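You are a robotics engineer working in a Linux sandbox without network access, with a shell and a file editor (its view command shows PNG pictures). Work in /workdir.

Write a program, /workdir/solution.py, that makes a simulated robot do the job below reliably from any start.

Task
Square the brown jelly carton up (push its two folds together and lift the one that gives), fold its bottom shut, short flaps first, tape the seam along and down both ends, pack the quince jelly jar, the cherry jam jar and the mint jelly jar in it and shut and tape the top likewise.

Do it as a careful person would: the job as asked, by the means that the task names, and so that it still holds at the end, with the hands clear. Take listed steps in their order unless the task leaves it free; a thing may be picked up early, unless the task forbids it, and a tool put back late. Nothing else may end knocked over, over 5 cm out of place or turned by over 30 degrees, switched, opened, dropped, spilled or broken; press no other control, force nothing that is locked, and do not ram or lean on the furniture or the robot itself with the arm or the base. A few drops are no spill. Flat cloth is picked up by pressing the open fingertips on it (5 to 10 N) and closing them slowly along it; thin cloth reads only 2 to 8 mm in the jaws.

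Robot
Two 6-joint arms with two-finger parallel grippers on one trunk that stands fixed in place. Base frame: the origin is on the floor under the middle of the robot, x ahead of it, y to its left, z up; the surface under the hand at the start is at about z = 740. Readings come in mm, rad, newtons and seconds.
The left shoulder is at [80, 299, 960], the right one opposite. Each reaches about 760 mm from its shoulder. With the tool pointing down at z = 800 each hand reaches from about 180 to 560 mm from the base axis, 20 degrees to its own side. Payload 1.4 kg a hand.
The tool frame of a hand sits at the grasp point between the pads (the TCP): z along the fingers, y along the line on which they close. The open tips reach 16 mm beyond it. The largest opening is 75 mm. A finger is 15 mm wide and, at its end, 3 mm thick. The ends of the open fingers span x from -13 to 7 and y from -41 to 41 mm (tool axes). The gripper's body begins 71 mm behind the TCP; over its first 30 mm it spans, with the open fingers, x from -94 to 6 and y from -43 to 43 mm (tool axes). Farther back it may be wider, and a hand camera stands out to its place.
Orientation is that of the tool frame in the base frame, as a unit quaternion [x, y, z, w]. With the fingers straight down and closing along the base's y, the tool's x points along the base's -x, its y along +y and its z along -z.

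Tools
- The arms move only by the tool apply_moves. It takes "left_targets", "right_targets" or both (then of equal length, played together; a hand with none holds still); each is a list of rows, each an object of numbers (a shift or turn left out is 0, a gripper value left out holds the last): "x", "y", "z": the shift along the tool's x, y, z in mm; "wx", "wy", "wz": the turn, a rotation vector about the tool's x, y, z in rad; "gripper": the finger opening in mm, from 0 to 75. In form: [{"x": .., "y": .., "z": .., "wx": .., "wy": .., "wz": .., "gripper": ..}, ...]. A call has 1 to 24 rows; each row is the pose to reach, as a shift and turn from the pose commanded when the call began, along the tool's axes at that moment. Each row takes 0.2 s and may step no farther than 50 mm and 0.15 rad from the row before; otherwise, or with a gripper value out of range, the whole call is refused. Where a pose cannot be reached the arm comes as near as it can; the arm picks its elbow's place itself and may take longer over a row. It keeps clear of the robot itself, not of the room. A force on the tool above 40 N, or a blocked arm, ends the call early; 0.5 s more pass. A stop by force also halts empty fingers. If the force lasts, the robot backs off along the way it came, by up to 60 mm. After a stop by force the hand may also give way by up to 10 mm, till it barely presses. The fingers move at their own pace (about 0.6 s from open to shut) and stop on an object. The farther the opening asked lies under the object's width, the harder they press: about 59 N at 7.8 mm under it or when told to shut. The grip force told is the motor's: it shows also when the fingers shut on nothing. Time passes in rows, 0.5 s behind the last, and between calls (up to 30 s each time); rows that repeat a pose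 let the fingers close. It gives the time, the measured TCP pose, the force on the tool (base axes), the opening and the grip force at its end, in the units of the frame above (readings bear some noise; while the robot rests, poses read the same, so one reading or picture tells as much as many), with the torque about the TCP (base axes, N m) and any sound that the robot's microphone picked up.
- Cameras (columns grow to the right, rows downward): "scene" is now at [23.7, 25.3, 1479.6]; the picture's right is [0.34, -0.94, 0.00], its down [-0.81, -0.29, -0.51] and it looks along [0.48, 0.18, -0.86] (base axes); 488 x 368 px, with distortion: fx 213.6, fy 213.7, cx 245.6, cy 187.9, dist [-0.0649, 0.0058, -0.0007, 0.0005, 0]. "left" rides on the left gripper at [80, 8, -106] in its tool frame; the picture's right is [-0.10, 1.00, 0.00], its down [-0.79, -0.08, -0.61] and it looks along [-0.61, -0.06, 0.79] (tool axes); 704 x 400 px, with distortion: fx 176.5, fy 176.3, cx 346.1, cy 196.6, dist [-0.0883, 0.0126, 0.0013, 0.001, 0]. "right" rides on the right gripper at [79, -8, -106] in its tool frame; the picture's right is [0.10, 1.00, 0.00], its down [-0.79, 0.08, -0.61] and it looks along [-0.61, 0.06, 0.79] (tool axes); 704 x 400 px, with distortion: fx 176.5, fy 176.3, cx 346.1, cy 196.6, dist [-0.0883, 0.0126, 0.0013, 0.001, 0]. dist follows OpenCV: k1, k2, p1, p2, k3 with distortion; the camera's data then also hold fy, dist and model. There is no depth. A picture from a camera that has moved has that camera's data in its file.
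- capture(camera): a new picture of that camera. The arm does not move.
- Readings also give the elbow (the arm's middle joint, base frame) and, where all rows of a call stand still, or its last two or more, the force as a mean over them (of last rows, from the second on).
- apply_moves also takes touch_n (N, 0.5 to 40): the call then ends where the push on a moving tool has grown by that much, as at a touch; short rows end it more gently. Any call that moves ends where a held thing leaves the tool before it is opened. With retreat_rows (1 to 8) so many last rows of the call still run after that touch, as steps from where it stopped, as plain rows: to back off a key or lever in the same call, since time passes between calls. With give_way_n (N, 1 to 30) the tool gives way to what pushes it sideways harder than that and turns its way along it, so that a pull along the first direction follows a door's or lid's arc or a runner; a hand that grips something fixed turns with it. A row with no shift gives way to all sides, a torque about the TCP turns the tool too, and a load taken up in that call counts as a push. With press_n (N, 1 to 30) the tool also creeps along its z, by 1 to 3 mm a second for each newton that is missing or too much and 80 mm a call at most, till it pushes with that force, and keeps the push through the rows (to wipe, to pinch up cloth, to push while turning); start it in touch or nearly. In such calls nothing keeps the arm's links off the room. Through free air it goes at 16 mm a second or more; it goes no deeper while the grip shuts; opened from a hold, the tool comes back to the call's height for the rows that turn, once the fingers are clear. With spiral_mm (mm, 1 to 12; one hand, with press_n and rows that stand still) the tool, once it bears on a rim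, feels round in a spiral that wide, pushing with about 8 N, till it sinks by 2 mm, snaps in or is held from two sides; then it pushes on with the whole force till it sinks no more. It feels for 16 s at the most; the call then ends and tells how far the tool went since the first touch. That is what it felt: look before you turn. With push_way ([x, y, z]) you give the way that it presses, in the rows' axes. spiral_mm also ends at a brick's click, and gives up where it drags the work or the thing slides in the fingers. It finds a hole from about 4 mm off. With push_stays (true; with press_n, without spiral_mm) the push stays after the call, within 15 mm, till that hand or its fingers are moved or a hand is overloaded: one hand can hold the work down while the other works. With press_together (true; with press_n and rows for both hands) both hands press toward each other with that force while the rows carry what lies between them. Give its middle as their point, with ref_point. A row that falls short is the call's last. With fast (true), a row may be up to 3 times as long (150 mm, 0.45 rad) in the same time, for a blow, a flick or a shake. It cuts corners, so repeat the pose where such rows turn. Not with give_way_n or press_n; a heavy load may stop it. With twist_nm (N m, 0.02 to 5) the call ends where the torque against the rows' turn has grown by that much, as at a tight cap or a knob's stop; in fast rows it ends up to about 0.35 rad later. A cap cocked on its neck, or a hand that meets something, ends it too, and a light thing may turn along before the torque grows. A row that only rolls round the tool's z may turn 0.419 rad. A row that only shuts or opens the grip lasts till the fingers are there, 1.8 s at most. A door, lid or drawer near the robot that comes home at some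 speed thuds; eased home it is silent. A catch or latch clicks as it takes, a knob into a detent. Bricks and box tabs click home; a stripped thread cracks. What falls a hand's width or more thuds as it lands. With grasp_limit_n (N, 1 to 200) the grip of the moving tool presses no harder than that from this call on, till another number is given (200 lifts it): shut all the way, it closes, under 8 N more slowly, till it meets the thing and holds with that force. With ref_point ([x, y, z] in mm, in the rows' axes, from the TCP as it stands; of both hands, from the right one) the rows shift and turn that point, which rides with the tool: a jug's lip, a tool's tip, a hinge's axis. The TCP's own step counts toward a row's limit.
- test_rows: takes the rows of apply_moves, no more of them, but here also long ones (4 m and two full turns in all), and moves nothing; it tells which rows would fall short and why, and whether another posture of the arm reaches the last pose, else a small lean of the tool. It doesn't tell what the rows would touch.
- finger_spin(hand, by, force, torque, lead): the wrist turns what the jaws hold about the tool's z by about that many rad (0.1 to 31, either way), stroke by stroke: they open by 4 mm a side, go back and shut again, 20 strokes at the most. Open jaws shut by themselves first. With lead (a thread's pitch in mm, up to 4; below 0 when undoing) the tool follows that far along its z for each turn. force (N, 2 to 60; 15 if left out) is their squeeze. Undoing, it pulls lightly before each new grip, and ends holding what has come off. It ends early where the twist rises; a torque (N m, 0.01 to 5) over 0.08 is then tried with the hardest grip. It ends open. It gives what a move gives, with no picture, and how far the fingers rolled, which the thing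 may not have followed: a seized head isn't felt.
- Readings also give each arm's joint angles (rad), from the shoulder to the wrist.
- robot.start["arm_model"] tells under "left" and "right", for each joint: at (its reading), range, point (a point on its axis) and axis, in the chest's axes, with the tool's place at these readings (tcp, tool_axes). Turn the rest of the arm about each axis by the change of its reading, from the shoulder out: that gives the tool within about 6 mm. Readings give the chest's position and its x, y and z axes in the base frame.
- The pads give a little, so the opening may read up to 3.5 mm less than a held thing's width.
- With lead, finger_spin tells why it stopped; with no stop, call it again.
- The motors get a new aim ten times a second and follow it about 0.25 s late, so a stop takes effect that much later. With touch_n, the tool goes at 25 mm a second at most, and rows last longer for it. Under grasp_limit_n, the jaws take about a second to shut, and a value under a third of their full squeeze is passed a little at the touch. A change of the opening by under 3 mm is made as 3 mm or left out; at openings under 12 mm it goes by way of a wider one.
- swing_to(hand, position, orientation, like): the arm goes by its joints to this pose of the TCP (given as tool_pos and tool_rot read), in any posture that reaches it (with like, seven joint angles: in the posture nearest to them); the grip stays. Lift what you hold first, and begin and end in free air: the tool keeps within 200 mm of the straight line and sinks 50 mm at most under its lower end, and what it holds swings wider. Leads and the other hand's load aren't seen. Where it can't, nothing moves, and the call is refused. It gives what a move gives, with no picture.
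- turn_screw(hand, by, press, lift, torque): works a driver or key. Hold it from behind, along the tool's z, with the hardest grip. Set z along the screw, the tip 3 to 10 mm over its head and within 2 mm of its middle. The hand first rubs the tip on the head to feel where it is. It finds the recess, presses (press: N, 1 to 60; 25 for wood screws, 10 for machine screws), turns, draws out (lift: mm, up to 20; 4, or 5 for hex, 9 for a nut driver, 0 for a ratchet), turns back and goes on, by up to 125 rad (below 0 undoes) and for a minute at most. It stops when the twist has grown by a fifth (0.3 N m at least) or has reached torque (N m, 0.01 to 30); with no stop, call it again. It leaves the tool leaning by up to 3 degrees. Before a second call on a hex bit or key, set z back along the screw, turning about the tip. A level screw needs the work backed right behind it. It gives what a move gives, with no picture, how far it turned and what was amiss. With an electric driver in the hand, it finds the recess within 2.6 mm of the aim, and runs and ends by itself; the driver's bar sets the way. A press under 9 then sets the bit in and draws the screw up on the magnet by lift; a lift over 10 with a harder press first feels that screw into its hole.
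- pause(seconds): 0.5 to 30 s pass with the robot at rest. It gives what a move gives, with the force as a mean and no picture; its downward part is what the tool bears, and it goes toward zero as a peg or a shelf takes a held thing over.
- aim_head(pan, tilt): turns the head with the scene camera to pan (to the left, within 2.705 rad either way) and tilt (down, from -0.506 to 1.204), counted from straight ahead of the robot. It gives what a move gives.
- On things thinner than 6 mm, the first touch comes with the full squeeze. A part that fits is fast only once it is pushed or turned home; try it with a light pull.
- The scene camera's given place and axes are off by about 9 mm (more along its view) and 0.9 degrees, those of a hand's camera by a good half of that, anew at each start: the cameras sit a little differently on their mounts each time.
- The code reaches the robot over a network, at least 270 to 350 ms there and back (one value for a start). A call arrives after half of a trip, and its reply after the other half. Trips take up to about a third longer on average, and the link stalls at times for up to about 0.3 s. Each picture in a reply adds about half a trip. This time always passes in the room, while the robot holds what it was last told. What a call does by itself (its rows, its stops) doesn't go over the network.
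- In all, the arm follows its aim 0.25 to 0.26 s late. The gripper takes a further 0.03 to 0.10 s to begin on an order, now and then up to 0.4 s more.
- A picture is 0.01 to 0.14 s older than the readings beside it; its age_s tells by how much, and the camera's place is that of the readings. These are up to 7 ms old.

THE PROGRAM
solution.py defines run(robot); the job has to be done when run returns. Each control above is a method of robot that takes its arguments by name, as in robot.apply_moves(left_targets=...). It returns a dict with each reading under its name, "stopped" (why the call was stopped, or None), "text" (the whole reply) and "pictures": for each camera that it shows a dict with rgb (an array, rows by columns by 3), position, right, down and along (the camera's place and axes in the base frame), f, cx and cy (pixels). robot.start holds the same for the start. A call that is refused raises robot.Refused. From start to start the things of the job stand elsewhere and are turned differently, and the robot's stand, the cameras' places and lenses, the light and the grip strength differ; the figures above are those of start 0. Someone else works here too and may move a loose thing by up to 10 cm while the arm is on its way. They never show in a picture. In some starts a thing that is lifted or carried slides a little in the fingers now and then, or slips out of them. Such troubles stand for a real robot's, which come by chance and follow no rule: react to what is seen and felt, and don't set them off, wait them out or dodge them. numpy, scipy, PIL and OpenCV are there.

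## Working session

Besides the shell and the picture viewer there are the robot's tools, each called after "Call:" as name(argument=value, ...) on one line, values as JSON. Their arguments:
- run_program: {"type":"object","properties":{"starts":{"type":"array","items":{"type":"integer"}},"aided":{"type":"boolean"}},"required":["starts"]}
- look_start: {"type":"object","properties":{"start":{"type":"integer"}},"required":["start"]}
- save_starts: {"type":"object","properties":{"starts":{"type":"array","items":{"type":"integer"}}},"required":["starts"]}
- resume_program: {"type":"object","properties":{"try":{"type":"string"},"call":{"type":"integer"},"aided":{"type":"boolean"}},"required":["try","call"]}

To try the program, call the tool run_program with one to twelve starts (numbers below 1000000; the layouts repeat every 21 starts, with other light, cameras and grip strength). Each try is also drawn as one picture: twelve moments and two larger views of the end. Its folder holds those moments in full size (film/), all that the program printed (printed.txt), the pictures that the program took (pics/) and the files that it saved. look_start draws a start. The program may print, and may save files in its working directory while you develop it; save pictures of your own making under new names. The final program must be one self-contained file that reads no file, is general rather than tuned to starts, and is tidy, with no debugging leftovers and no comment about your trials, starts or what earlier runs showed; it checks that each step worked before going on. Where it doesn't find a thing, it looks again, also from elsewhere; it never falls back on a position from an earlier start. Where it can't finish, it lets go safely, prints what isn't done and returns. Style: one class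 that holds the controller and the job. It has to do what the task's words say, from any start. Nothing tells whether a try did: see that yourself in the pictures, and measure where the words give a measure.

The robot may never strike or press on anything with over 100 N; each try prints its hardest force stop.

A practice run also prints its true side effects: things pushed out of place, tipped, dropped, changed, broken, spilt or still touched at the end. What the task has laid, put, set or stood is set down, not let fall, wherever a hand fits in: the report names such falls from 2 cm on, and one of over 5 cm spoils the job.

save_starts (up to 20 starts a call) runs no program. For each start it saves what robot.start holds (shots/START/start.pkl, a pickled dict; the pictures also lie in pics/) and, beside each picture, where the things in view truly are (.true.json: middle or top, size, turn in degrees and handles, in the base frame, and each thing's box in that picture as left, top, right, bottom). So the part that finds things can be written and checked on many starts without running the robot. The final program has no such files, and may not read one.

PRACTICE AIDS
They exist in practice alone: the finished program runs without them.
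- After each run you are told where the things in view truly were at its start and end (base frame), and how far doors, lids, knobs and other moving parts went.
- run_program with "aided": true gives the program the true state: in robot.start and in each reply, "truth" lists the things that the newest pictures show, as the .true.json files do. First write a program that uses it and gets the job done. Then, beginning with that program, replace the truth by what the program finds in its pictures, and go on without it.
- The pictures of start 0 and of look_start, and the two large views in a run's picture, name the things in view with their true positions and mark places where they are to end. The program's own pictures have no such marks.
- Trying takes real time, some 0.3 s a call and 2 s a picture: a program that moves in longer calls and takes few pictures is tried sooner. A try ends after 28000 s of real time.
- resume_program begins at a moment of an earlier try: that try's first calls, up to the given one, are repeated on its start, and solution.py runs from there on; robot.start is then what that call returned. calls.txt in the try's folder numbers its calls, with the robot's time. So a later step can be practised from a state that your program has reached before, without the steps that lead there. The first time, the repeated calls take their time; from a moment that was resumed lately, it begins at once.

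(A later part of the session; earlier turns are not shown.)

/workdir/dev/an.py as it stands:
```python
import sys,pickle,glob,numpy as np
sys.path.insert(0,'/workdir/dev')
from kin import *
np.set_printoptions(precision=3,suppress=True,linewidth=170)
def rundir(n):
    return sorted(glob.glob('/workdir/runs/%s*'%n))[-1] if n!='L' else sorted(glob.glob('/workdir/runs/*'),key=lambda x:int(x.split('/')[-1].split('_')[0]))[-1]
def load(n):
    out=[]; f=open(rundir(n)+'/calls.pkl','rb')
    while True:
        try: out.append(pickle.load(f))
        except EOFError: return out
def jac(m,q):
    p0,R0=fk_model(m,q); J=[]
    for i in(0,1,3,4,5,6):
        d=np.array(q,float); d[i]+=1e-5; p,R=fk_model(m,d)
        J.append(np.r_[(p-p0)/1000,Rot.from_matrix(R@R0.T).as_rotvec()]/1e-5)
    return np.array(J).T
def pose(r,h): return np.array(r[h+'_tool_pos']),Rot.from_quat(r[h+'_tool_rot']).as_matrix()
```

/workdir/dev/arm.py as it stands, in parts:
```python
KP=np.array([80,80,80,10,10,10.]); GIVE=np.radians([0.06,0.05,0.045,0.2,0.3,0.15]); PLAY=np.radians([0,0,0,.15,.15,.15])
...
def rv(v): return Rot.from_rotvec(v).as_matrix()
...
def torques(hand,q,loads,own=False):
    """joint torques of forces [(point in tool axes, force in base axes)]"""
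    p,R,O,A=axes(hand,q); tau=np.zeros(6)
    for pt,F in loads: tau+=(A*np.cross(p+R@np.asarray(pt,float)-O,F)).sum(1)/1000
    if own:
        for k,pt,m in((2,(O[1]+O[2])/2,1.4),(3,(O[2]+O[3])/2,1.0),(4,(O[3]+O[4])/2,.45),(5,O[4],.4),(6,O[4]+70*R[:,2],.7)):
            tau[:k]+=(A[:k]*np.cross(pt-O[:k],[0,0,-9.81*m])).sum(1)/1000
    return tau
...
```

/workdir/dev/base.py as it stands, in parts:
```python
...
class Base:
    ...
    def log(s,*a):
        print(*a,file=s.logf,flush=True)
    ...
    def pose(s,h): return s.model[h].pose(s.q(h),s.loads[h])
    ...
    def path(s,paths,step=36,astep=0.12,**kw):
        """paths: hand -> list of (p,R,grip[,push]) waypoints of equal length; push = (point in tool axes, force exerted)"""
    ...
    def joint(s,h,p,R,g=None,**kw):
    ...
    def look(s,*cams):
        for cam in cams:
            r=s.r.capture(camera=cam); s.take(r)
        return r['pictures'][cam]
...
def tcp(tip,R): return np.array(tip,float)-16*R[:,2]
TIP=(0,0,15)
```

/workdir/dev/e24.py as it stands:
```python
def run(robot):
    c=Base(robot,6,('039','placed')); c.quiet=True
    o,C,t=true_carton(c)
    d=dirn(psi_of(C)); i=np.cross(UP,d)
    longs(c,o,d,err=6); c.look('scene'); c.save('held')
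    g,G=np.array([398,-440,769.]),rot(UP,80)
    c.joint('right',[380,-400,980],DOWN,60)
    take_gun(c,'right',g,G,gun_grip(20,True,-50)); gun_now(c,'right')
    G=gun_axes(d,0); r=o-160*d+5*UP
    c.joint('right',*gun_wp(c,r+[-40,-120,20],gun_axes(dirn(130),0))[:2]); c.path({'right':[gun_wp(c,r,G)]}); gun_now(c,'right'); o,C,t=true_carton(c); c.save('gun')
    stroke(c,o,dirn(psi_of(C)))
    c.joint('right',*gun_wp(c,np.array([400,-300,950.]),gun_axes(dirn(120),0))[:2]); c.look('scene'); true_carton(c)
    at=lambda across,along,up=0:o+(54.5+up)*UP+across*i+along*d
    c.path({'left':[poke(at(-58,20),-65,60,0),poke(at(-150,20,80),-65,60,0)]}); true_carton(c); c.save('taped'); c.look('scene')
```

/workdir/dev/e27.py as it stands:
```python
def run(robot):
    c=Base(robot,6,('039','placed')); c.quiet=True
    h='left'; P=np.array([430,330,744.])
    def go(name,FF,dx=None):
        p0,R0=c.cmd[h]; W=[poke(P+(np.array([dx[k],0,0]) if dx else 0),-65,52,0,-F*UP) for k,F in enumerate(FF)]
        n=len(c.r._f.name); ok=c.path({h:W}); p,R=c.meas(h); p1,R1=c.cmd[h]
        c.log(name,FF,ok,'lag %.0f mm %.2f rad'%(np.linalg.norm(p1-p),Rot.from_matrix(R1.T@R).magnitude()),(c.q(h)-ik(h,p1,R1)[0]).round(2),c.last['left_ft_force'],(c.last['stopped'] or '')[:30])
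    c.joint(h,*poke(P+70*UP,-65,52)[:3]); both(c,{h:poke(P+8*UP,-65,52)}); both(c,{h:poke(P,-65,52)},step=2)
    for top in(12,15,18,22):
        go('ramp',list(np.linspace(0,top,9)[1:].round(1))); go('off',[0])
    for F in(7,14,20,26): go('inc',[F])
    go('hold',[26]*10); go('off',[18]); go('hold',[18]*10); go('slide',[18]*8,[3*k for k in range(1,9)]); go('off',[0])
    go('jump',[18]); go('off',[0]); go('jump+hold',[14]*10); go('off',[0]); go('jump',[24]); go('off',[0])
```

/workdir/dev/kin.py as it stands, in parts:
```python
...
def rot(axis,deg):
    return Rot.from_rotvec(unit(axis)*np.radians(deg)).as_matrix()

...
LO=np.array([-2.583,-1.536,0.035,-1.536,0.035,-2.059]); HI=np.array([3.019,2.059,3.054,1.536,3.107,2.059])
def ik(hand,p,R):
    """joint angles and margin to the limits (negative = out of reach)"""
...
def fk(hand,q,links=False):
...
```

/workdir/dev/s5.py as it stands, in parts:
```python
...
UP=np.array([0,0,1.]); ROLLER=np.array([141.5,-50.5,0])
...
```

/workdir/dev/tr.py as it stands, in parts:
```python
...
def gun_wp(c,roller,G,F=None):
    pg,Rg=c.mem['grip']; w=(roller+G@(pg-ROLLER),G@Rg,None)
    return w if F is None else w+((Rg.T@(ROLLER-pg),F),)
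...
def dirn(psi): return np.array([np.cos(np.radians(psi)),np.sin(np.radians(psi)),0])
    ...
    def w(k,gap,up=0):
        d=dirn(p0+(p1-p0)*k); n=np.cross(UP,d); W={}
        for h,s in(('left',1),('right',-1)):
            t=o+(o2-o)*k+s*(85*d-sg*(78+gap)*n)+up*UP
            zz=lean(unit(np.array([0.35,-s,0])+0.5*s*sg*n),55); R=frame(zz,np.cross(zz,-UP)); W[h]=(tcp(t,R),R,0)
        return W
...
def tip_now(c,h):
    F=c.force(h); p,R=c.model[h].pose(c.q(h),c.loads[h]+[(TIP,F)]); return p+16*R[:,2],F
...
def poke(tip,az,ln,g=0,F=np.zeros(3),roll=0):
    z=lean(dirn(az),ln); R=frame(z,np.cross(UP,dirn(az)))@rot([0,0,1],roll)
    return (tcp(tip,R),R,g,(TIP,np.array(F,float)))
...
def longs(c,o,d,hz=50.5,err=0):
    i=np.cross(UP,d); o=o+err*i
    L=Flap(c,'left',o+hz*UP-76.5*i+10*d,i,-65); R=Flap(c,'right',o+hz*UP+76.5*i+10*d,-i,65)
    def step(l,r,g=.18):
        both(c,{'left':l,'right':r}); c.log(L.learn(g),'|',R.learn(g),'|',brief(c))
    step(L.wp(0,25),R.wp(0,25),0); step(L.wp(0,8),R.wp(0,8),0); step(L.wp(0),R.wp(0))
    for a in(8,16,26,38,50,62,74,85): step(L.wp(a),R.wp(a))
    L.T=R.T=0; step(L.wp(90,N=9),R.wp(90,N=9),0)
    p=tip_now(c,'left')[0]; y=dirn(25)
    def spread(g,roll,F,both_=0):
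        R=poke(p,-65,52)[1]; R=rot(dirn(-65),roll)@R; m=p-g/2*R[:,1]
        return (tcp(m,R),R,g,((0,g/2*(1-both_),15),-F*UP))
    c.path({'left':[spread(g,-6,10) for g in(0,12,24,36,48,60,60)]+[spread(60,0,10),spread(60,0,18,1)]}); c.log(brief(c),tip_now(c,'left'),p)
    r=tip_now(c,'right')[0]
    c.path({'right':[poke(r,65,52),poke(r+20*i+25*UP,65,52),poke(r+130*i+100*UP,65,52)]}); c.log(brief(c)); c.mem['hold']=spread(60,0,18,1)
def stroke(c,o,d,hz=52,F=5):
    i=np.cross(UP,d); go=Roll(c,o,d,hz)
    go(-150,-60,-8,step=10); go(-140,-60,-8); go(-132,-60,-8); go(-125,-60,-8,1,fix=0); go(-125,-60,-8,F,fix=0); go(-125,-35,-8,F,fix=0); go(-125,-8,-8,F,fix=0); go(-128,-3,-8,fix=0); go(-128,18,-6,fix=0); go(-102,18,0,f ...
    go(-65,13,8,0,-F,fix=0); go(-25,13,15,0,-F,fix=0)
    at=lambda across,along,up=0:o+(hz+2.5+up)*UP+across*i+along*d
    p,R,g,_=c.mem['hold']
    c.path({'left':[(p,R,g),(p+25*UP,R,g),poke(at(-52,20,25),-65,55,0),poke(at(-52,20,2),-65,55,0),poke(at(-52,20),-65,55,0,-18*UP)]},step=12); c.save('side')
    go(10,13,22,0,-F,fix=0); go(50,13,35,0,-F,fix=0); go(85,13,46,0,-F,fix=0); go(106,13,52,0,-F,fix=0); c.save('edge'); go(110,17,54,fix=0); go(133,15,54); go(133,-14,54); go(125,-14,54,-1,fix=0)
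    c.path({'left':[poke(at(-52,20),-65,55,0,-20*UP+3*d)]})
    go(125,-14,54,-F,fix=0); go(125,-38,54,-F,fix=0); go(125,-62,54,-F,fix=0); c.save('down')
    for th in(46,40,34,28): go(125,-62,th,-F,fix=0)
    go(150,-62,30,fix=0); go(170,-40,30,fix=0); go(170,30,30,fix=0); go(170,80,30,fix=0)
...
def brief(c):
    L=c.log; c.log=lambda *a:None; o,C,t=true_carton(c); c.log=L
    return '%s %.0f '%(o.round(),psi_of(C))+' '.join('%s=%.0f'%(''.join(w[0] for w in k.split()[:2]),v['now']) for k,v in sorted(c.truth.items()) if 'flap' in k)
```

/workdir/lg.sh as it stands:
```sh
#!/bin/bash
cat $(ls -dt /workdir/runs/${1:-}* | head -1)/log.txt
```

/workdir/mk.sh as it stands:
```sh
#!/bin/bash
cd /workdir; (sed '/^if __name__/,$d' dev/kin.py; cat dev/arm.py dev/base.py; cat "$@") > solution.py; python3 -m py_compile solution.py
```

```bash
cd /workdir/dev; cat > blk.py <<'E'
from give import *
C=load('044'); st=pickle.load(open('/workdir/runs/039_start6/state_placed.pkl','rb')); cmd=dict(st[0]); prev=C[0][2]
for n,kw,r in C[1:]:
    if n!='apply_moves': continue
    for h in('left','right'):
        if h+'_targets' in kw:
            p,R=cmd[h]; rows=[(p+R@[w['x'],w['y'],w['z']],R@rv([w['wx'],w['wy'],w['wz']])) for w in kw[h+'_targets']]; cmd[h]=rows[-1]
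            if r['stopped']:
                q=ik(h,*pose(r,h))[0]; print(r['stopped'],len(rows),r['clock']-prev['clock'],q.round(2),pose(r,h)[0])
                for p,R in rows: print('  ',(q-ik(h,p,R)[0]).round(2),(p-pose(r,h)[0]).round())
    if r['stopped']: cmd={h:pose(r,h) for h in cmd}
    prev=r
E
python3 blk.py; grep -rh "blocked" ../runs/*/log.txt | cut -c1-140 | sort | uniq -c
```

```text
stopped in row 10 (left hand): the arm was blocked (hand on something outside); the commanded pose is now the measured one 10 3.3999999999999773 [ 0.56  0.2   1.99  0.08  1.13 -0.48] [421.8  12.3 944. ]
   [ 0.1  -0.16  0.09 -0.3   0.04  0.  ] [-17.  50. -70.]
   [ 0.08 -0.15  0.07 -0.3   0.04 -0.02] [-23.  47. -70.]
   [ 0.07 -0.13  0.05 -0.29  0.04 -0.03] [-30.  45. -70.]
   [ 0.06 -0.12  0.03 -0.29  0.03 -0.05] [-37.  43. -69.]
   [ 0.05 -0.11  0.02 -0.29  0.03 -0.07] [-44.  41. -69.]
   [ 0.03 -0.09  0.   -0.28  0.02 -0.08] [-50.  39. -68.]
   [ 0.03 -0.09  0.   -0.28  0.02 -0.08] [-50.  39. -68.]
   [-0.   -0.06 -0.06 -0.23 -0.05 -0.04] [-55.  41. -74.]
   [-0.   -0.08 -0.08 -0.28 -0.07 -0.03] [-70.  55. -92.]
   [-0.   -0.1  -0.1  -0.34 -0.1  -0.02] [ -85.   70. -108.]
stopped in row 16 (left hand): the arm was blocked (hand on something outside); the commanded pose is now the measured one 16 4.5 [ 0.39  0.19  2.01  0.11  1.   -0.56] [444.3  64.6 941.2]
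   [-0.16 -0.01  0.02  0.   -0.14 -0.09] [-26. -49.  -3.]
   [-0.17 -0.01  0.01 -0.02 -0.15 -0.1 ] [-31. -45.  -8.]
   [-0.17  0.01  0.03 -0.06 -0.15 -0.1 ] [-31. -45.   1.]
   [-0.17  0.02  0.06 -0.09 -0.15 -0.09] [-31. -45.   9.]
   [-0.17  0.03  0.08 -0.12 -0.15 -0.09] [-31. -45.  18.]
   [-0.13  0.02  0.07 -0.12 -0.12 -0.07] [-24. -35.  16.]
   [-0.1   0.02  0.07 -0.11 -0.09 -0.05] [-18. -26.  15.]
   [-0.06  0.02  0.07 -0.11 -0.06 -0.03] [-11. -17.  14.]
   [-0.03  0.01  0.07 -0.1  -0.04 -0.01] [-5. -7. 13.]
   [ 0.    0.    0.07 -0.1  -0.01  0.01] [ 1.  2. 12.]
   [ 0.   -0.01  0.04 -0.06 -0.01  0.01] [1. 2. 1.]
   [ 0.   -0.03  0.01 -0.01 -0.01  0.01] [  1.   2. -11.]
   [ 0.   -0.05 -0.02 -0.07 -0.03  0.01] [-16.  13. -40.]
   [ 0.   -0.08 -0.04 -0.14 -0.06  0.01] [-35.  25. -66.]
   [ 0.   -0.11 -0.06 -0.21 -0.09  0.01] [-56.  39. -89.]
   [ 0.   -0.13 -0.09 -0.27 -0.11  0.01] [ -78.   53. -110.]
stopped in row 5 (left hand): the arm was blocked (hand on something outside); the commanded pose is now the measured one 5 2.3000000000000114 [ 0.39  0.19  2.03  0.1   0.97 -0.55] [439.8  64.  941.4]
   [-0.01 -0.04 -0.01 -0.08 -0.05  0.01] [-13.  11. -31.]
   [-0.01 -0.07 -0.03 -0.15 -0.07  0.01] [-32.  23. -58.]
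   [-0.01 -0.1  -0.05 -0.22 -0.1   0.01] [-54.  36. -83.]
   [-0.01 -0.12 -0.07 -0.3  -0.12  0.01] [ -78.   50. -104.]
   [-0.01 -0.15 -0.09 -0.37 -0.14  0.  ] [-103.   64. -121.]
      1    !! stopped in row 10 (left hand): the arm was blocked (hand on something outside); the commanded pose is now the measured one ['stopped i
      1    !! stopped in row 16 (left hand): the arm was blocked (hand on something outside); the commanded pose is now the measured one ['stopped i
      1    !! stopped in row 5 (left hand): the arm was blocked (hand on something outside); the commanded pose is now the measured one ['stopped in
```

```bash
cd /workdir; python3 - <<'E'
s=open('dev/e27.py').read().replace('-65,52','-20,52')
s=s[:s.index('    for top in')]+'''    for top in(10,12,14,16,18):
        go('hold',[top]*8); go('off',[0])
    for F in(5,10,14,18,22): go('inc',[F])
    c.path({'right':[(c.goal['right'][0]+[0,0,k],c.goal['right'][1],0) for k in range(10)]}); c.log(c.last['stopped'],c.last['left_ft_force'])
    go('hold',[22]*2); go('hold',[22]*4); go('off',[0])
    for F in(5,10,14,18,22): go('inc',[F])
    go('off',[0])
'''
open('dev/e27.py','w').write(s)
E
./mk.sh dev/tr.py dev/e27.py
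```

```text
(no output)
```

Call:
resume_program(try="039_start6", call=129)

```text
start 6: the program ran to its end; ended at 278 s after 28 calls; force stops 0; side effects: none; picture: runs/046_start6/film.png
truly, at the start (base frame, mm): quince jelly jar middle [517.0, 249.0, 776.0], turned 7.0 degrees; brown jelly carton inside top [435.0, 36.0, 818.0], turned -104.0 degrees; cherry jam jar middle [635.0, -6.0, 776.0], turned -33.0 degrees; mint jelly jar middle [336.0, -267.0, 776.0], turned -78.0 degrees; brown jelly carton back bottom flap middle [356.0, -99.0, 751.0], turned to 0.0 degrees (shut 90.0, open 0.0); brown jelly carton left bottom flap middle [404.0, 80.0, 748.0], turned to 0.0 degrees (shut 90.0, open 0.0); brown jelly carton back wall middle [442.0, -121.0, 751.0], turned to 178.0 degrees (shut 90.0, open 0.0); brown jelly carton front bottom flap middle [392.0, 46.0, 742.0], turned to 0.0 degrees (shut 90.0, open 0.0); brown jelly carton left wall middle [487.0, 59.0, 748.0], turned to 2.0 degrees (shut 90.0, open 0.0); brown jelly carton back top flap middle [528.0, -142.0, 751.0], turned to 0.0 degrees (shut 90.0, open 0.0); brown jelly carton left top flap middle [569.0, 38.0, 748.0], turned to 0.0 degrees (shut 90.0, open 0.0); blue tape gun middle [539.0, -406.0, 769.0], turned 10.0 degrees
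truly, at the end (base frame, mm): brown jelly carton middle [400.0, -58.0, 866.0], turned -28.0 degrees; quince jelly jar middle [300.0, 559.0, 776.0], turned 7.0 degrees; brown jelly carton inside top [436.0, 9.0, 911.0], turned -28.0 degrees; mint jelly jar middle [273.0, -598.0, 776.0], turned -79.0 degrees; brown jelly carton front bottom flap middle [400.0, -58.0, 955.0], turned to 0.2 degrees (shut 90.0, open 0.0); brown jelly carton left bottom flap middle [373.0, 41.0, 912.0], turned to 91.5 degrees (shut 90.0, open 0.0); brown jelly carton right bottom flap middle [505.0, -25.0, 912.0], turned to 92.2 degrees (shut 90.0, open 0.0); brown jelly carton back bottom flap middle [478.0, 74.0, 955.0], turned to 0.0 degrees (shut 90.0, open 0.0); brown jelly carton right wall middle [538.0, -45.0, 866.0], turned to 87.4 degrees (shut 90.0, open 0.0); brown jelly carton left wall middle [340.0, 60.0, 866.0], turned to 87.4 degrees (shut 90.0, open 0.0); brown jelly carton front top flap middle [400.0, -58.0, 778.0], turned to 0.7 degrees (shut 90.0, open 0.0); brown jelly carton back top flap middle [478.0, 74.0, 778.0], turned to 0.6 degrees (shut 90.0, open 0.0); brown jelly carton left top flap middle [340.0, 60.0, 782.0], turned to -0.0 degrees (shut 90.0, open 0.0); brown jelly carton back wall middle [478.0, 74.0, 866.0], turned to 92.6 degrees (shut 90.0, open 0.0); brown jelly carton right top flap middle [538.0, -45.0, 782.0], turned to -0.0 degrees (shut 90.0, open 0.0); blue tape gun middle [398.0, -440.0, 769.0], turned 80.0 degrees
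truly, parts that move: brown jelly carton back bottom flap turns from 90 (shut) to 0 (open) degrees: 0 at the start, 0 to 0 on the way, 0 at the end; brown jelly carton left bottom flap turns from 90 (shut) to 0 (open) degrees: 0 at the start, 0 to 91.5 on the way, 91.5 at the end; brown jelly carton back wall turns from 90 (shut) to 0 (open) degrees: 178 at the start, 92.6 to 178 on the way, 92.6 at the end; brown jelly carton front bottom flap turns from 90 (shut) to 0 (open) degrees: 0 at the start, 0 to 0.2 on the way, 0.2 at the end; brown jelly carton left wall turns from 90 (shut) to 0 (open) degrees: 2 at the start, 2 to 87.4 on the way, 87.4 at the end; brown jelly carton back top flap turns from 90 (shut) to 0 (open) degrees: 0 at the start, 0 to 0.6 on the way, 0.6 at the end; brown jelly carton left top flap turns from 90 (shut) to 0 (open) degrees: 0 at the start, 0 to 0 on the way, -0 at the end; brown jelly carton right bottom flap turns from 90 (shut) to 0 (open) degrees: 92.2 at the start, 92.2 to 92.2 on the way, 92.2 at the end
```

```bash
cd /workdir; ./lg.sh | grep -v '!!' | sed 's/np.float64//g' | cut -c1-210
```

```text
hold [10, 10, 10, 10, 10, 10, 10, 10] True lag 65 mm 0.22 rad [ 0.   -0.05 -0.03 -0.15 -0.05  0.  ] [-0.5, 0.8, 9.6] 
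off [0] True lag 2 mm 0.00 rad [ 0.   -0.01  0.   -0.   -0.    0.  ] [2.5, -0.3, -4.8] 
hold [12, 12, 12, 12, 12, 12, 12, 12] True lag 76 mm 0.27 rad [ 0.   -0.06 -0.03 -0.18 -0.05  0.  ] [-0.8, -1.0, 12.0] 
off [0] True lag 2 mm 0.01 rad [ 0.   -0.    0.01 -0.01 -0.    0.  ] [1.8, 0.2, -2.7] 
hold [14, 14, 14, 14, 14, 14, 14, 14] True lag 89 mm 0.31 rad [ 0.   -0.06 -0.04 -0.2  -0.06  0.01] [-3.8, -0.5, 17.9] 
off [0] True lag 1 mm 0.01 rad [-0.   -0.    0.    0.   -0.01 -0.  ] [-2.5, -0.3, 2.1] 
hold [16, 16, 16, 16, 16, 16, 16, 16] True lag 99 mm 0.35 rad [-0.   -0.07 -0.04 -0.24 -0.08  0.  ] [-0.8, -1.4, 18.3] 
off [0] True lag 1 mm 0.01 rad [-0.01 -0.    0.   -0.01 -0.01 -0.  ] [-1.9, -1.3, -1.3] 
hold [18, 18, 18, 18, 18, 18, 18, 18] True lag 111 mm 0.39 rad [-0.   -0.08 -0.04 -0.26 -0.09  0.  ] [-1.2, 0.0, 17.9] 
off [0] True lag 2 mm 0.01 rad [-0.01 -0.   -0.   -0.   -0.02 -0.01] [2.7, 0.2, -3.5] 
inc [5] True lag 33 mm 0.12 rad [-0.   -0.02 -0.01 -0.08 -0.03 -0.  ] [1.9, 0.8, 4.6] 
inc [10] True lag 65 mm 0.23 rad [-0.01 -0.04 -0.03 -0.15 -0.05 -0.  ] [2.2, 1.1, 9.6] 
inc [14] True lag 90 mm 0.31 rad [-0.   -0.06 -0.04 -0.21 -0.07 -0.  ] [-1.1, -0.9, 13.8] 
inc [18] True lag 111 mm 0.39 rad [-0.   -0.08 -0.05 -0.26 -0.09 -0.  ] [0.1, 0.5, 15.6] 
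inc [22] False lag 0 mm 0.00 rad [0. 0. 0. 0. 0. 0.] [0.9, 1.0, 0.6] stopped in row 1 (left hand): 
None [0.0, 1.7, 0.7]
hold [22, 22] False lag 0 mm 0.00 rad [0. 0. 0. 0. 0. 0.] [0.3, 0.3, 1.1] stopped in row 5 (left hand): 
hold [22, 22, 22, 22] False lag 0 mm 0.00 rad [0. 0. 0. 0. 0. 0.] [-0.3, -1.2, 1.4] stopped in row 7 (left hand): 
off [0] True lag 4 mm 0.02 rad [ 0.   -0.01 -0.    0.03 -0.01  0.01] [0.0, -2.4, -0.1] 
inc [5] True lag 31 mm 0.10 rad [ 0.01 -0.03 -0.02 -0.05 -0.03  0.01] [2.1, -1.7, 3.4] 
inc [10] True lag 63 mm 0.20 rad [ 0.01 -0.06 -0.04 -0.11 -0.05  0.01] [1.5, -2.3, 9.1] 
inc [14] True lag 85 mm 0.28 rad [ 0.01 -0.07 -0.04 -0.17 -0.06  0.01] [2.8, -0.4, 14.9] 
inc [18] False lag 0 mm 0.00 rad [0. 0. 0. 0. 0. 0.] [0.7, 1.1, -0.2] stopped in row 1 (left hand): 
inc [22] False lag 0 mm 0.00 rad [0. 0. 0. 0. 0. 0.] [-0.1, 0.6, 2.1] stopped in row 4 (left hand): 
off [0] True lag 6 mm 0.03 rad [ 0.   -0.01  0.    0.02 -0.01  0.01] [-1.2, -0.7, 0.5] 
```

```bash
cd /workdir/dev; cat > lag.py <<'E'
from give import *
exec(open('base.py').read()); exec(open('tr.py').read())
for h,P,azs in(('left',[400,40,921],(-28,-50,-65,-90,-118)),('left',[400,40,846],(-28,-65,-118)),('right',[390,10,921],(62,))):
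  for az in azs:
    L=[]
    for ln in(20,30,40,52):
        p,R,g,_=poke(np.array(P,float),az,ln); q,m=ik(h,p,R); qc=q-torques(h,q,[(TIP,15*UP)])/KP; L.append('%d: lag %3.0f m %.2f'%(ln,np.linalg.norm(fk(h,qc)[0]-p),min(m,(qc-LO).min(),(HI-qc).min())))
    print(h,P,az,L)
E
python3 lag.py
```

```text
left [400, 40, 921] -28 ['20: lag  58 m 0.57', '30: lag  76 m 0.78', '40: lag  96 m 1.00', '52: lag 118 m 0.75']
left [400, 40, 921] -50 ['20: lag  58 m 0.57', '30: lag  76 m 0.78', '40: lag  95 m 1.00', '52: lag 116 m 0.76']
left [400, 40, 921] -65 ['20: lag  56 m 0.53', '30: lag  72 m 0.72', '40: lag  88 m 0.93', '52: lag 104 m 0.85']
left [400, 40, 921] -90 ['20: lag  52 m 0.41', '30: lag  61 m 0.54', '40: lag  70 m 0.68', '52: lag  78 m 0.72']
left [400, 40, 921] -118 ['20: lag  46 m 0.22', '30: lag  50 m 0.24', '40: lag  54 m 0.23', '52: lag  61 m 0.17']
left [400, 40, 846] -28 ['20: lag  62 m 0.85', '30: lag  80 m 1.07', '40: lag  99 m 0.85', '52: lag 118 m 0.61']
left [400, 40, 846] -65 ['20: lag  60 m 0.80', '30: lag  76 m 1.00', '40: lag  91 m 0.93', '52: lag 105 m 0.71']
left [400, 40, 846] -118 ['20: lag  49 m 0.50', '30: lag  52 m 0.51', '40: lag  56 m 0.45', '52: lag  61 m 0.31']
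right [390, 10, 921] 62 ['20: lag  60 m 0.50', '30: lag  77 m 0.73', '40: lag  96 m 0.95', '52: lag 116 m 0.89']
```

```bash
cd /workdir; python3 - <<'E'
s=open('dev/tr.py').read()
a=s.index("    p=tip_now(c,'left')[0]; y=dirn(25)"); b=s.index('def stroke(')
s=s[:a]+'''    p=tip_now(c,'left')[0]
    def spread(g,roll,F,both_=0,ln=50):
        R=poke(p,-65,ln)[1]; R=rot(dirn(-65),roll)@R; m=p-g/2*R[:,1]
        return (tcp(m,R),R,g,((0,g/2*(1-both_),15),-F*UP))
    c.path({'left':[spread(g,-6,9) for g in(0,12,24,36,48,56,56)]+[spread(56,0,9),spread(56,0,12,.7)]}); c.log(brief(c),tip_now(c,'left'),p)
    r=tip_now(c,'right')[0]
    c.path({'right':[poke(r,65,52),poke(r+20*i+25*UP,65,52),poke(r+130*i+100*UP,65,52)]}); c.log(brief(c)); c.mem['hold']=spread(56,0,18,1,28)
    c.path({'left':[spread(56,0,13,1,40),c.mem['hold']]}); c.log(brief(c),tip_now(c,'left'),c.last['left_ft_force'])
'''+s[b:]
s=s.replace("76.5*i+10*d","76.5*i+35*d")
s=s.replace("go(-65,13,8,0,-F,fix=0); go(-25,13,15,0,-F,fix=0)","go(-75,13,2,0,-F,fix=0); go(-48,13,5,0,-F,fix=0)")
s=s.replace("poke(at(-52,20,25),-65,55,0),poke(at(-52,20,2),-65,55,0),poke(at(-52,20),-65,55,0,-18*UP)]","poke(at(-52,20,25),-105,45,0),poke(at(-52,20,2),-105,45,0),poke(at(-52,20),-105,45,0,-18*UP)]")
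s=s.replace("poke(at(-52,20),-65,55,0,-20*UP+3*d)","poke(at(-52,20),-105,45,0,-19*UP+3*d)")
s=s.replace("    go(10,13,22,0,-F,fix=0)","    go(-20,13,12,0,-F,fix=0); go(10,13,22,0,-F,fix=0)")
open('dev/tr.py','w').write(s)
s=open('dev/e24.py').read()
s=s.replace("[poke(at(-58,20),-65,60,0),poke(at(-150,20,80),-65,60,0)]","[poke(at(-52,20),-105,45,0),poke(at(-150,20,80),-65,60,0)]").replace("    c.joint('right',*gun_wp(c,np.array([400,-300,950.])","    c.look('scene'); c.joint('right',*gun_wp(c,np.array([400,-300,950.])")
open('dev/e24.py','w').write(s)
E
./mk.sh dev/tr.py dev/e24.py
```

```text
(no output)
```

Call:
resume_program(try="039_start6", call=129, aided=true)

```text
start 6: the program ran to its end; ended at 352 s after 65 calls; force stops 0; side effects: porch tape gun is still touched; picture: runs/047_start6/film.png
truly, at the start (base frame, mm): quince jelly jar middle [517.0, 249.0, 776.0], turned 7.0 degrees; brown jelly carton inside top [435.0, 36.0, 818.0], turned -104.0 degrees; cherry jam jar middle [635.0, -6.0, 776.0], turned -33.0 degrees; mint jelly jar middle [336.0, -267.0, 776.0], turned -78.0 degrees; brown jelly carton back bottom flap middle [356.0, -99.0, 751.0], turned to 0.0 degrees (shut 90.0, open 0.0); brown jelly carton left bottom flap middle [404.0, 80.0, 748.0], turned to 0.0 degrees (shut 90.0, open 0.0); brown jelly carton back wall middle [442.0, -121.0, 751.0], turned to 178.0 degrees (shut 90.0, open 0.0); brown jelly carton front bottom flap middle [392.0, 46.0, 742.0], turned to 0.0 degrees (shut 90.0, open 0.0); brown jelly carton left wall middle [487.0, 59.0, 748.0], turned to 2.0 degrees (shut 90.0, open 0.0); brown jelly carton back top flap middle [528.0, -142.0, 751.0], turned to 0.0 degrees (shut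 90.0, open 0.0); brown jelly carton left top flap middle [569.0, 38.0, 748.0], turned to 0.0 degrees (shut 90.0, open 0.0); blue tape gun middle [539.0, -406.0, 769.0], turned 10.0 degrees
truly, at the end (base frame, mm): brown jelly carton middle [398.0, -65.0, 866.0], turned -26.0 degrees; quince jelly jar middle [300.0, 559.0, 776.0], turned 7.0 degrees; brown jelly carton inside top [432.0, 4.0, 911.0], turned -26.0 degrees; cherry jam jar middle [397.0, 558.0, 776.0], turned 8.0 degrees; mint jelly jar middle [273.0, -598.0, 776.0], turned -79.0 degrees; blue tape gun middle [429.0, -347.0, 1095.0], turned -26.0 degrees; brown jelly carton back bottom flap middle [455.0, 36.0, 917.0], turned to 90.4 degrees (shut 90.0, open 0.0); brown jelly carton back wall middle [471.0, 70.0, 866.0], turned to 92.5 degrees (shut 90.0, open 0.0); brown jelly carton left bottom flap middle [368.0, 34.0, 912.0], turned to 91.4 degrees (shut 90.0, open 0.0); brown jelly carton right bottom flap middle [501.0, -29.0, 912.0], turned to 92.2 degrees (shut 90.0, open 0.0); brown jelly carton front bottom flap middle [415.0, -31.0, 917.0], turned to 90.2 degrees (shut 90.0, open 0.0); brown jelly carton left wall middle [334.0, 52.0, 866.0], turned to 87.5 degrees (shut 90.0, open 0.0); brown jelly carton back top flap middle [471.0, 70.0, 778.0], turned to 0.5 degrees (shut 90.0, open 0.0); brown jelly carton right wall middle [535.0, -47.0, 866.0], turned to 87.5 degrees (shut 90.0, open 0.0); brown jelly carton left top flap middle [334.0, 52.0, 782.0], turned to -0.0 degrees (shut 90.0, open 0.0); brown jelly carton right top flap middle [535.0, -47.0, 782.0], turned to -0.0 degrees (shut 90.0, open 0.0)
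truly, parts that move: brown jelly carton back bottom flap turns from 90 (shut) to 0 (open) degrees: 0 at the start, 0 to 90.4 on the way, 90.4 at the end; brown jelly carton left bottom flap turns from 90 (shut) to 0 (open) degrees: 0 at the start, 0 to 91.5 on the way, 91.4 at the end; brown jelly carton back wall turns from 90 (shut) to 0 (open) degrees: 178 at the start, 92.5 to 178 on the way, 92.5 at the end; brown jelly carton front bottom flap turns from 90 (shut) to 0 (open) degrees: 0 at the start, 0 to 90.4 on the way, 90.2 at the end; brown jelly carton left wall turns from 90 (shut) to 0 (open) degrees: 2 at the start, 2 to 87.5 on the way, 87.5 at the end; brown jelly carton back top flap turns from 90 (shut) to 0 (open) degrees: 0 at the start, -0.3 to 1.2 on the way, 0.5 at the end; brown jelly carton left top flap turns from 90 (shut) to 0 (open) degrees: 0 at the start, 0 to 0 on the way, -0 at the end; brown jelly carton right bottom flap turns from 90 (shut) to 0 (open) degrees: 92.2 at the start, 92.2 to 92.2 on the way, 92.2 at the end
```

```bash
cd /workdir; ./lg.sh | tail -n +9 | cut -c1-170
```

```text
l a 49 r 54 al -1 Fn 8.7 Ft -0.9 N 0.6 T 1.2 | r a 50 r 50 al 2 Fn 9.6 Ft -2.2 N 0.3 T 1.2 | [434.   1. 866.] 154 bb=47 bt=-0 fb=52 ft=2 lb=92 lt=-0 rb=92 rt=-0
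l a 60 r 55 al -2 Fn 8.9 Ft -0.8 N 0.9 T 1.2 | r a 64 r 49 al 2 Fn 9.2 Ft -2.7 N -0.0 T 1.2 | [434.   1. 866.] 154 bb=61 bt=-0 fb=66 ft=2 lb=92 lt=-0 rb=92 rt=-0
l a 83 r 57 al 7 Fn 7.9 Ft -0.3 N -0.6 T 0.6 | r a 79 r 50 al 1 Fn 7.4 Ft -1.6 N -0.8 T 1.2 | [434.   2. 866.] 154 bb=85 bt=1 fb=81 ft=1 lb=92 lt=-0 rb=92 rt=-0
l a 89 r 61 al 7 Fn 7.9 Ft 0.2 N -1.2 T -0.6 | r a 88 r 54 al -0 Fn 6.2 Ft -0.5 N -1.3 T 1.2 | [435.   3. 866.] 154 bb=90 bt=1 fb=90 ft=0 lb=92 lt=-0 rb=92 rt=-0
l a 87 r 58 al 4 Fn 11.6 Ft -0.3 N -1.2 T 0.0 | r a 87 r 55 al 1 Fn 10.1 Ft -1.1 N -1.3 T 0.0 | [435.   3. 866.] 154 bb=90 bt=1 fb=90 ft=0 lb=92 lt=-0 rb=92 rt=-0
[435.   3. 866.] 154 bb=90 bt=1 fb=90 ft=0 lb=92 lt=-0 rb=92 rt=-0 (array([385.51749307,  24.36099087, 923.40888459]), array([ 0.7921812 , -1.01706043, 11.84600885])) [41
[435.   3. 866.] 154 bb=90 bt=1 fb=90 ft=0 lb=92 lt=-0 rb=92 rt=-0
[435.   3. 866.] 154 bb=90 bt=1 fb=90 ft=0 lb=92 lt=-0 rb=92 rt=-0 (array([386.32455881,  23.85866295, 921.69854248]), array([ 0.24512249, -0.64167049, 17.35629094])) [-2
SAVE held call 145
  ROLLER [ 472. -308.  882.] X [0.17 0.99 0.01] F [ 0.2  0.7 -0. ] g 21.7 ctr [ 398. -439.  880.] [398.0, -439.0, 878.0] ('h', array([ 399., -533.,  879.]), [399.0, -534.
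  ROLLER [586. -69. 880.] X [ 0.02  0.01 -1.  ] F [-0.3 -0.6  1.4] g 21.7 ctr [ 628.  -93. 1022.] [628.0, -92.0, 1022.0] ('h', array([ 611.,  -86., 1115.]), [610.0, -85.0
  CARTON [435.   4. 866.] X [ 0.9  -0.44  0.  ] Y [ 0. -0. -1.] open 87.4 bb=90 bt=1 fb=90 ft=0 lb=92 lt=-0
SAVE gun call 153
#154 cmd -150 -60 -8 0 0 | al -153 up -55 lat -1 th -7  Fd -0.2 Fz 0.6 Fl 0.0 off 0 0 0 [435.   4. 866.] bb=90 fb=90
#155 cmd -140 -60 -8 0 0 | al -143 up -65 lat 2 th -8  Fd -0.0 Fz -0.0 Fl -0.1 off 2 -3 0 [435.   4. 866.] bb=90 fb=90
#156 cmd -132 -60 -8 0 0 | al -132 up -61 lat -0 th -8  Fd 0.0 Fz 0.0 Fl -0.3 off 4 0 -1 [435.   4. 866.] bb=90 fb=90
#157 cmd -125 -60 -8 1 0 | al -125 up -59 lat -1 th -8  Fd -0.9 Fz 0.2 Fl -0.1 off 4 1 -0 [435.   4. 866.] bb=90 fb=90
#158 cmd -125 -60 -8 5 0 | al -122 up -59 lat -0 th -8  Fd -4.8 Fz 0.2 Fl 0.1 off 4 1 -0 [435.   4. 866.] bb=90 fb=90
   !! None ['heard: rip']
#159 cmd -125 -35 -8 5 0 | al -123 up -30 lat 1 th -8  Fd -5.0 Fz 1.0 Fl 0.6 off 4 1 -0 [435.   4. 866.] bb=90 fb=90
   !! None ['heard: rip']
#160 cmd -125 -8 -8 5 0 | al -123 up -2 lat 1 th -8  Fd -5.2 Fz 1.1 Fl 0.6 off 4 1 -0 [435.   4. 866.] bb=90 fb=90
#161 cmd -128 -3 -8 0 0 | al -128 up 2 lat -3 th -7  Fd -0.1 Fz 0.6 Fl -0.1 off 4 1 -0 [435.   4. 866.] bb=90 fb=90
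#162 cmd -128 18 -6 0 0 | al -129 up 25 lat -3 th -5  Fd -0.0 Fz 1.1 Fl 0.2 off 4 1 -0 [435.   4. 866.] bb=90 fb=90
#163 cmd -102 18 0 0 0 | al -102 up 19 lat -2 th -0  Fd 0.1 Fz 0.0 Fl -0.4 off 4 1 -0 [435.   4. 866.] bb=90 fb=90
   !! None ['heard: rip']
#164 cmd -102 13 0 0 -1 | al -102 up 12 lat 1 th -0  Fd 0.1 Fz 1.0 Fl -0.1 off 4 1 -0 [435.   4. 866.] bb=90 fb=90
#165 cmd -102 13 0 0 -5 | al -104 up 12 lat 1 th 0  Fd -0.1 Fz 4.7 Fl -0.1 off 4 1 -0 [435.   4. 866.] bb=90 fb=90
   !! None ['heard: rip']
#166 cmd -75 13 2 0 -5 | al -84 up 12 lat -0 th 3  Fd -0.5 Fz 4.5 Fl -0.5 off 4 1 -0 [435.   4. 866.] bb=90 fb=90
   !! None ['heard: rip']
#167 cmd -48 13 5 0 -5 | al -55 up 12 lat 1 th 6  Fd -0.4 Fz 4.6 Fl -0.2 off 4 1 -0 [435.   4. 866.] bb=90 fb=90
SAVE side call 168
   !! None ['heard: rip, rip']
#169 cmd -20 13 12 0 -5 | al -24 up 11 lat 2 th 12  Fd -0.4 Fz 4.3 Fl -0.4 off 4 1 -0 [434.   3. 866.] bb=90 fb=90
   !! None ['heard: rip, rip']
#170 cmd 10 13 22 0 -5 | al 8 up 11 lat 3 th 22  Fd -0.3 Fz 4.6 Fl -0.1 off 4 1 -0 [434.   3. 866.] bb=90 fb=90
   !! None ['heard: rip, rip']
#171 cmd 50 13 35 0 -5 | al 50 up 11 lat 6 th 35  Fd 0.1 Fz 4.9 Fl 0.3 off 4 1 -0 [434.   3. 866.] bb=90 fb=90
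   !! None ['heard: rip']
#172 cmd 85 13 46 0 -5 | al 87 up 11 lat 5 th 46  Fd 0.6 Fz 5.0 Fl 0.9 off 4 1 -0 [434.   3. 866.] bb=90 fb=90
   !! None ['heard: rip']
#173 cmd 106 13 52 0 -5 | al 109 up 10 lat 4 th 52  Fd 0.6 Fz 4.6 Fl 0.6 off 4 1 -0 [434.   3. 866.] bb=90 fb=90
SAVE edge call 173
#174 cmd 110 17 54 0 0 | al 114 up 21 lat -0 th 54  Fd 1.2 Fz 0.9 Fl 1.0 off 4 1 -0 [434.   3. 866.] bb=90 fb=90
#175 cmd 133 15 54 0 0 | al 137 up 21 lat -3 th 54  Fd 0.6 Fz 0.7 Fl 0.2 off 4 1 -0 [434.   3. 866.] bb=90 fb=90
#176 cmd 133 -14 54 0 0 | al 137 up -9 lat -3 th 54  Fd 1.4 Fz 1.5 Fl 0.9 off 2 -3 1 [434.   3. 866.] bb=90 fb=90
   !! None ['heard: rip']
#177 cmd 125 -14 54 -1 0 | al 124 up -13 lat 0 th 55  Fd 1.8 Fz 1.2 Fl 0.6 off -1 -6 3 [434.   3. 866.] bb=90 fb=90
#179 cmd 125 -14 54 -5 0 | al 123 up -13 lat 0 th 55  Fd 5.3 Fz 1.0 Fl 0.2 off -1 -6 3 [434.   3. 866.] bb=90 fb=90
   !! None ['heard: rip']
#180 cmd 125 -38 54 -5 0 | al 123 up -32 lat -0 th 54  Fd 6.6 Fz 2.2 Fl 1.3 off -1 -6 3 [434.   3. 866.] bb=90 fb=90
   !! None ['heard: rip']
#181 cmd 125 -62 54 -5 0 | al 124 up -57 lat -1 th 54  Fd 6.3 Fz 1.9 Fl 1.0 off -1 -6 3 [434.   3. 866.] bb=90 fb=90
SAVE down call 181
#182 cmd 125 -62 46 -5 0 | al 122 up -61 lat -1 th 47  Fd 5.6 Fz 1.4 Fl 0.9 off -1 -6 3 [434.   3. 866.] bb=90 fb=90
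   !! None ['heard: snap']
#183 cmd 125 -62 40 -5 0 | al 122 up -60 lat -2 th 41  Fd 5.7 Fz 1.7 Fl 1.3 off -1 -6 3 [434.   3. 866.] bb=90 fb=90
#184 cmd 125 -62 34 -5 0 | al 125 up -56 lat -6 th 35  Fd 6.0 Fz 2.5 Fl 1.6 off -1 -6 3 [434.   3. 866.] bb=90 fb=90
#185 cmd 125 -62 28 -5 0 | al 127 up -50 lat -13 th 28  Fd 5.9 Fz 2.9 Fl 1.2 off -1 -6 3 [434.   3. 866.] bb=90 fb=90
#186 cmd 150 -62 30 0 0 | al 149 up -63 lat -1 th 30  Fd 0.4 Fz 0.7 Fl 0.2 off -1 -6 3 [434.   4. 866.] bb=90 fb=90
#187 cmd 170 -40 30 0 0 | al 167 up -42 lat -1 th 30  Fd -0.2 Fz 0.0 Fl -0.5 off -1 -6 3 [434.   4. 866.] bb=90 fb=90
#188 cmd 170 30 30 0 0 | al 168 up 27 lat -1 th 30  Fd -0.1 Fz -0.1 Fl -0.6 off -1 -6 3 [434.   4. 866.] bb=90 fb=90
#189 cmd 170 80 30 0 0 | al 169 up 81 lat 0 th 30  Fd 0.5 Fz 1.0 Fl 0.5 off -1 -6 3 [434.   4. 866.] bb=90 fb=90
  CARTON [434.   4. 866.] X [ 0.9  -0.44  0.  ] Y [ 0. -0. -1.] open 87.5 bb=90 bt=1 fb=90 ft=1 lb=91 lt=-0
  CARTON [434.   3. 866.] X [ 0.9  -0.44  0.  ] Y [ 0. -0. -1.] open 87.5 bb=90 bt=0 fb=90 ft=1 lb=91 lt=-0
SAVE taped call 193
```

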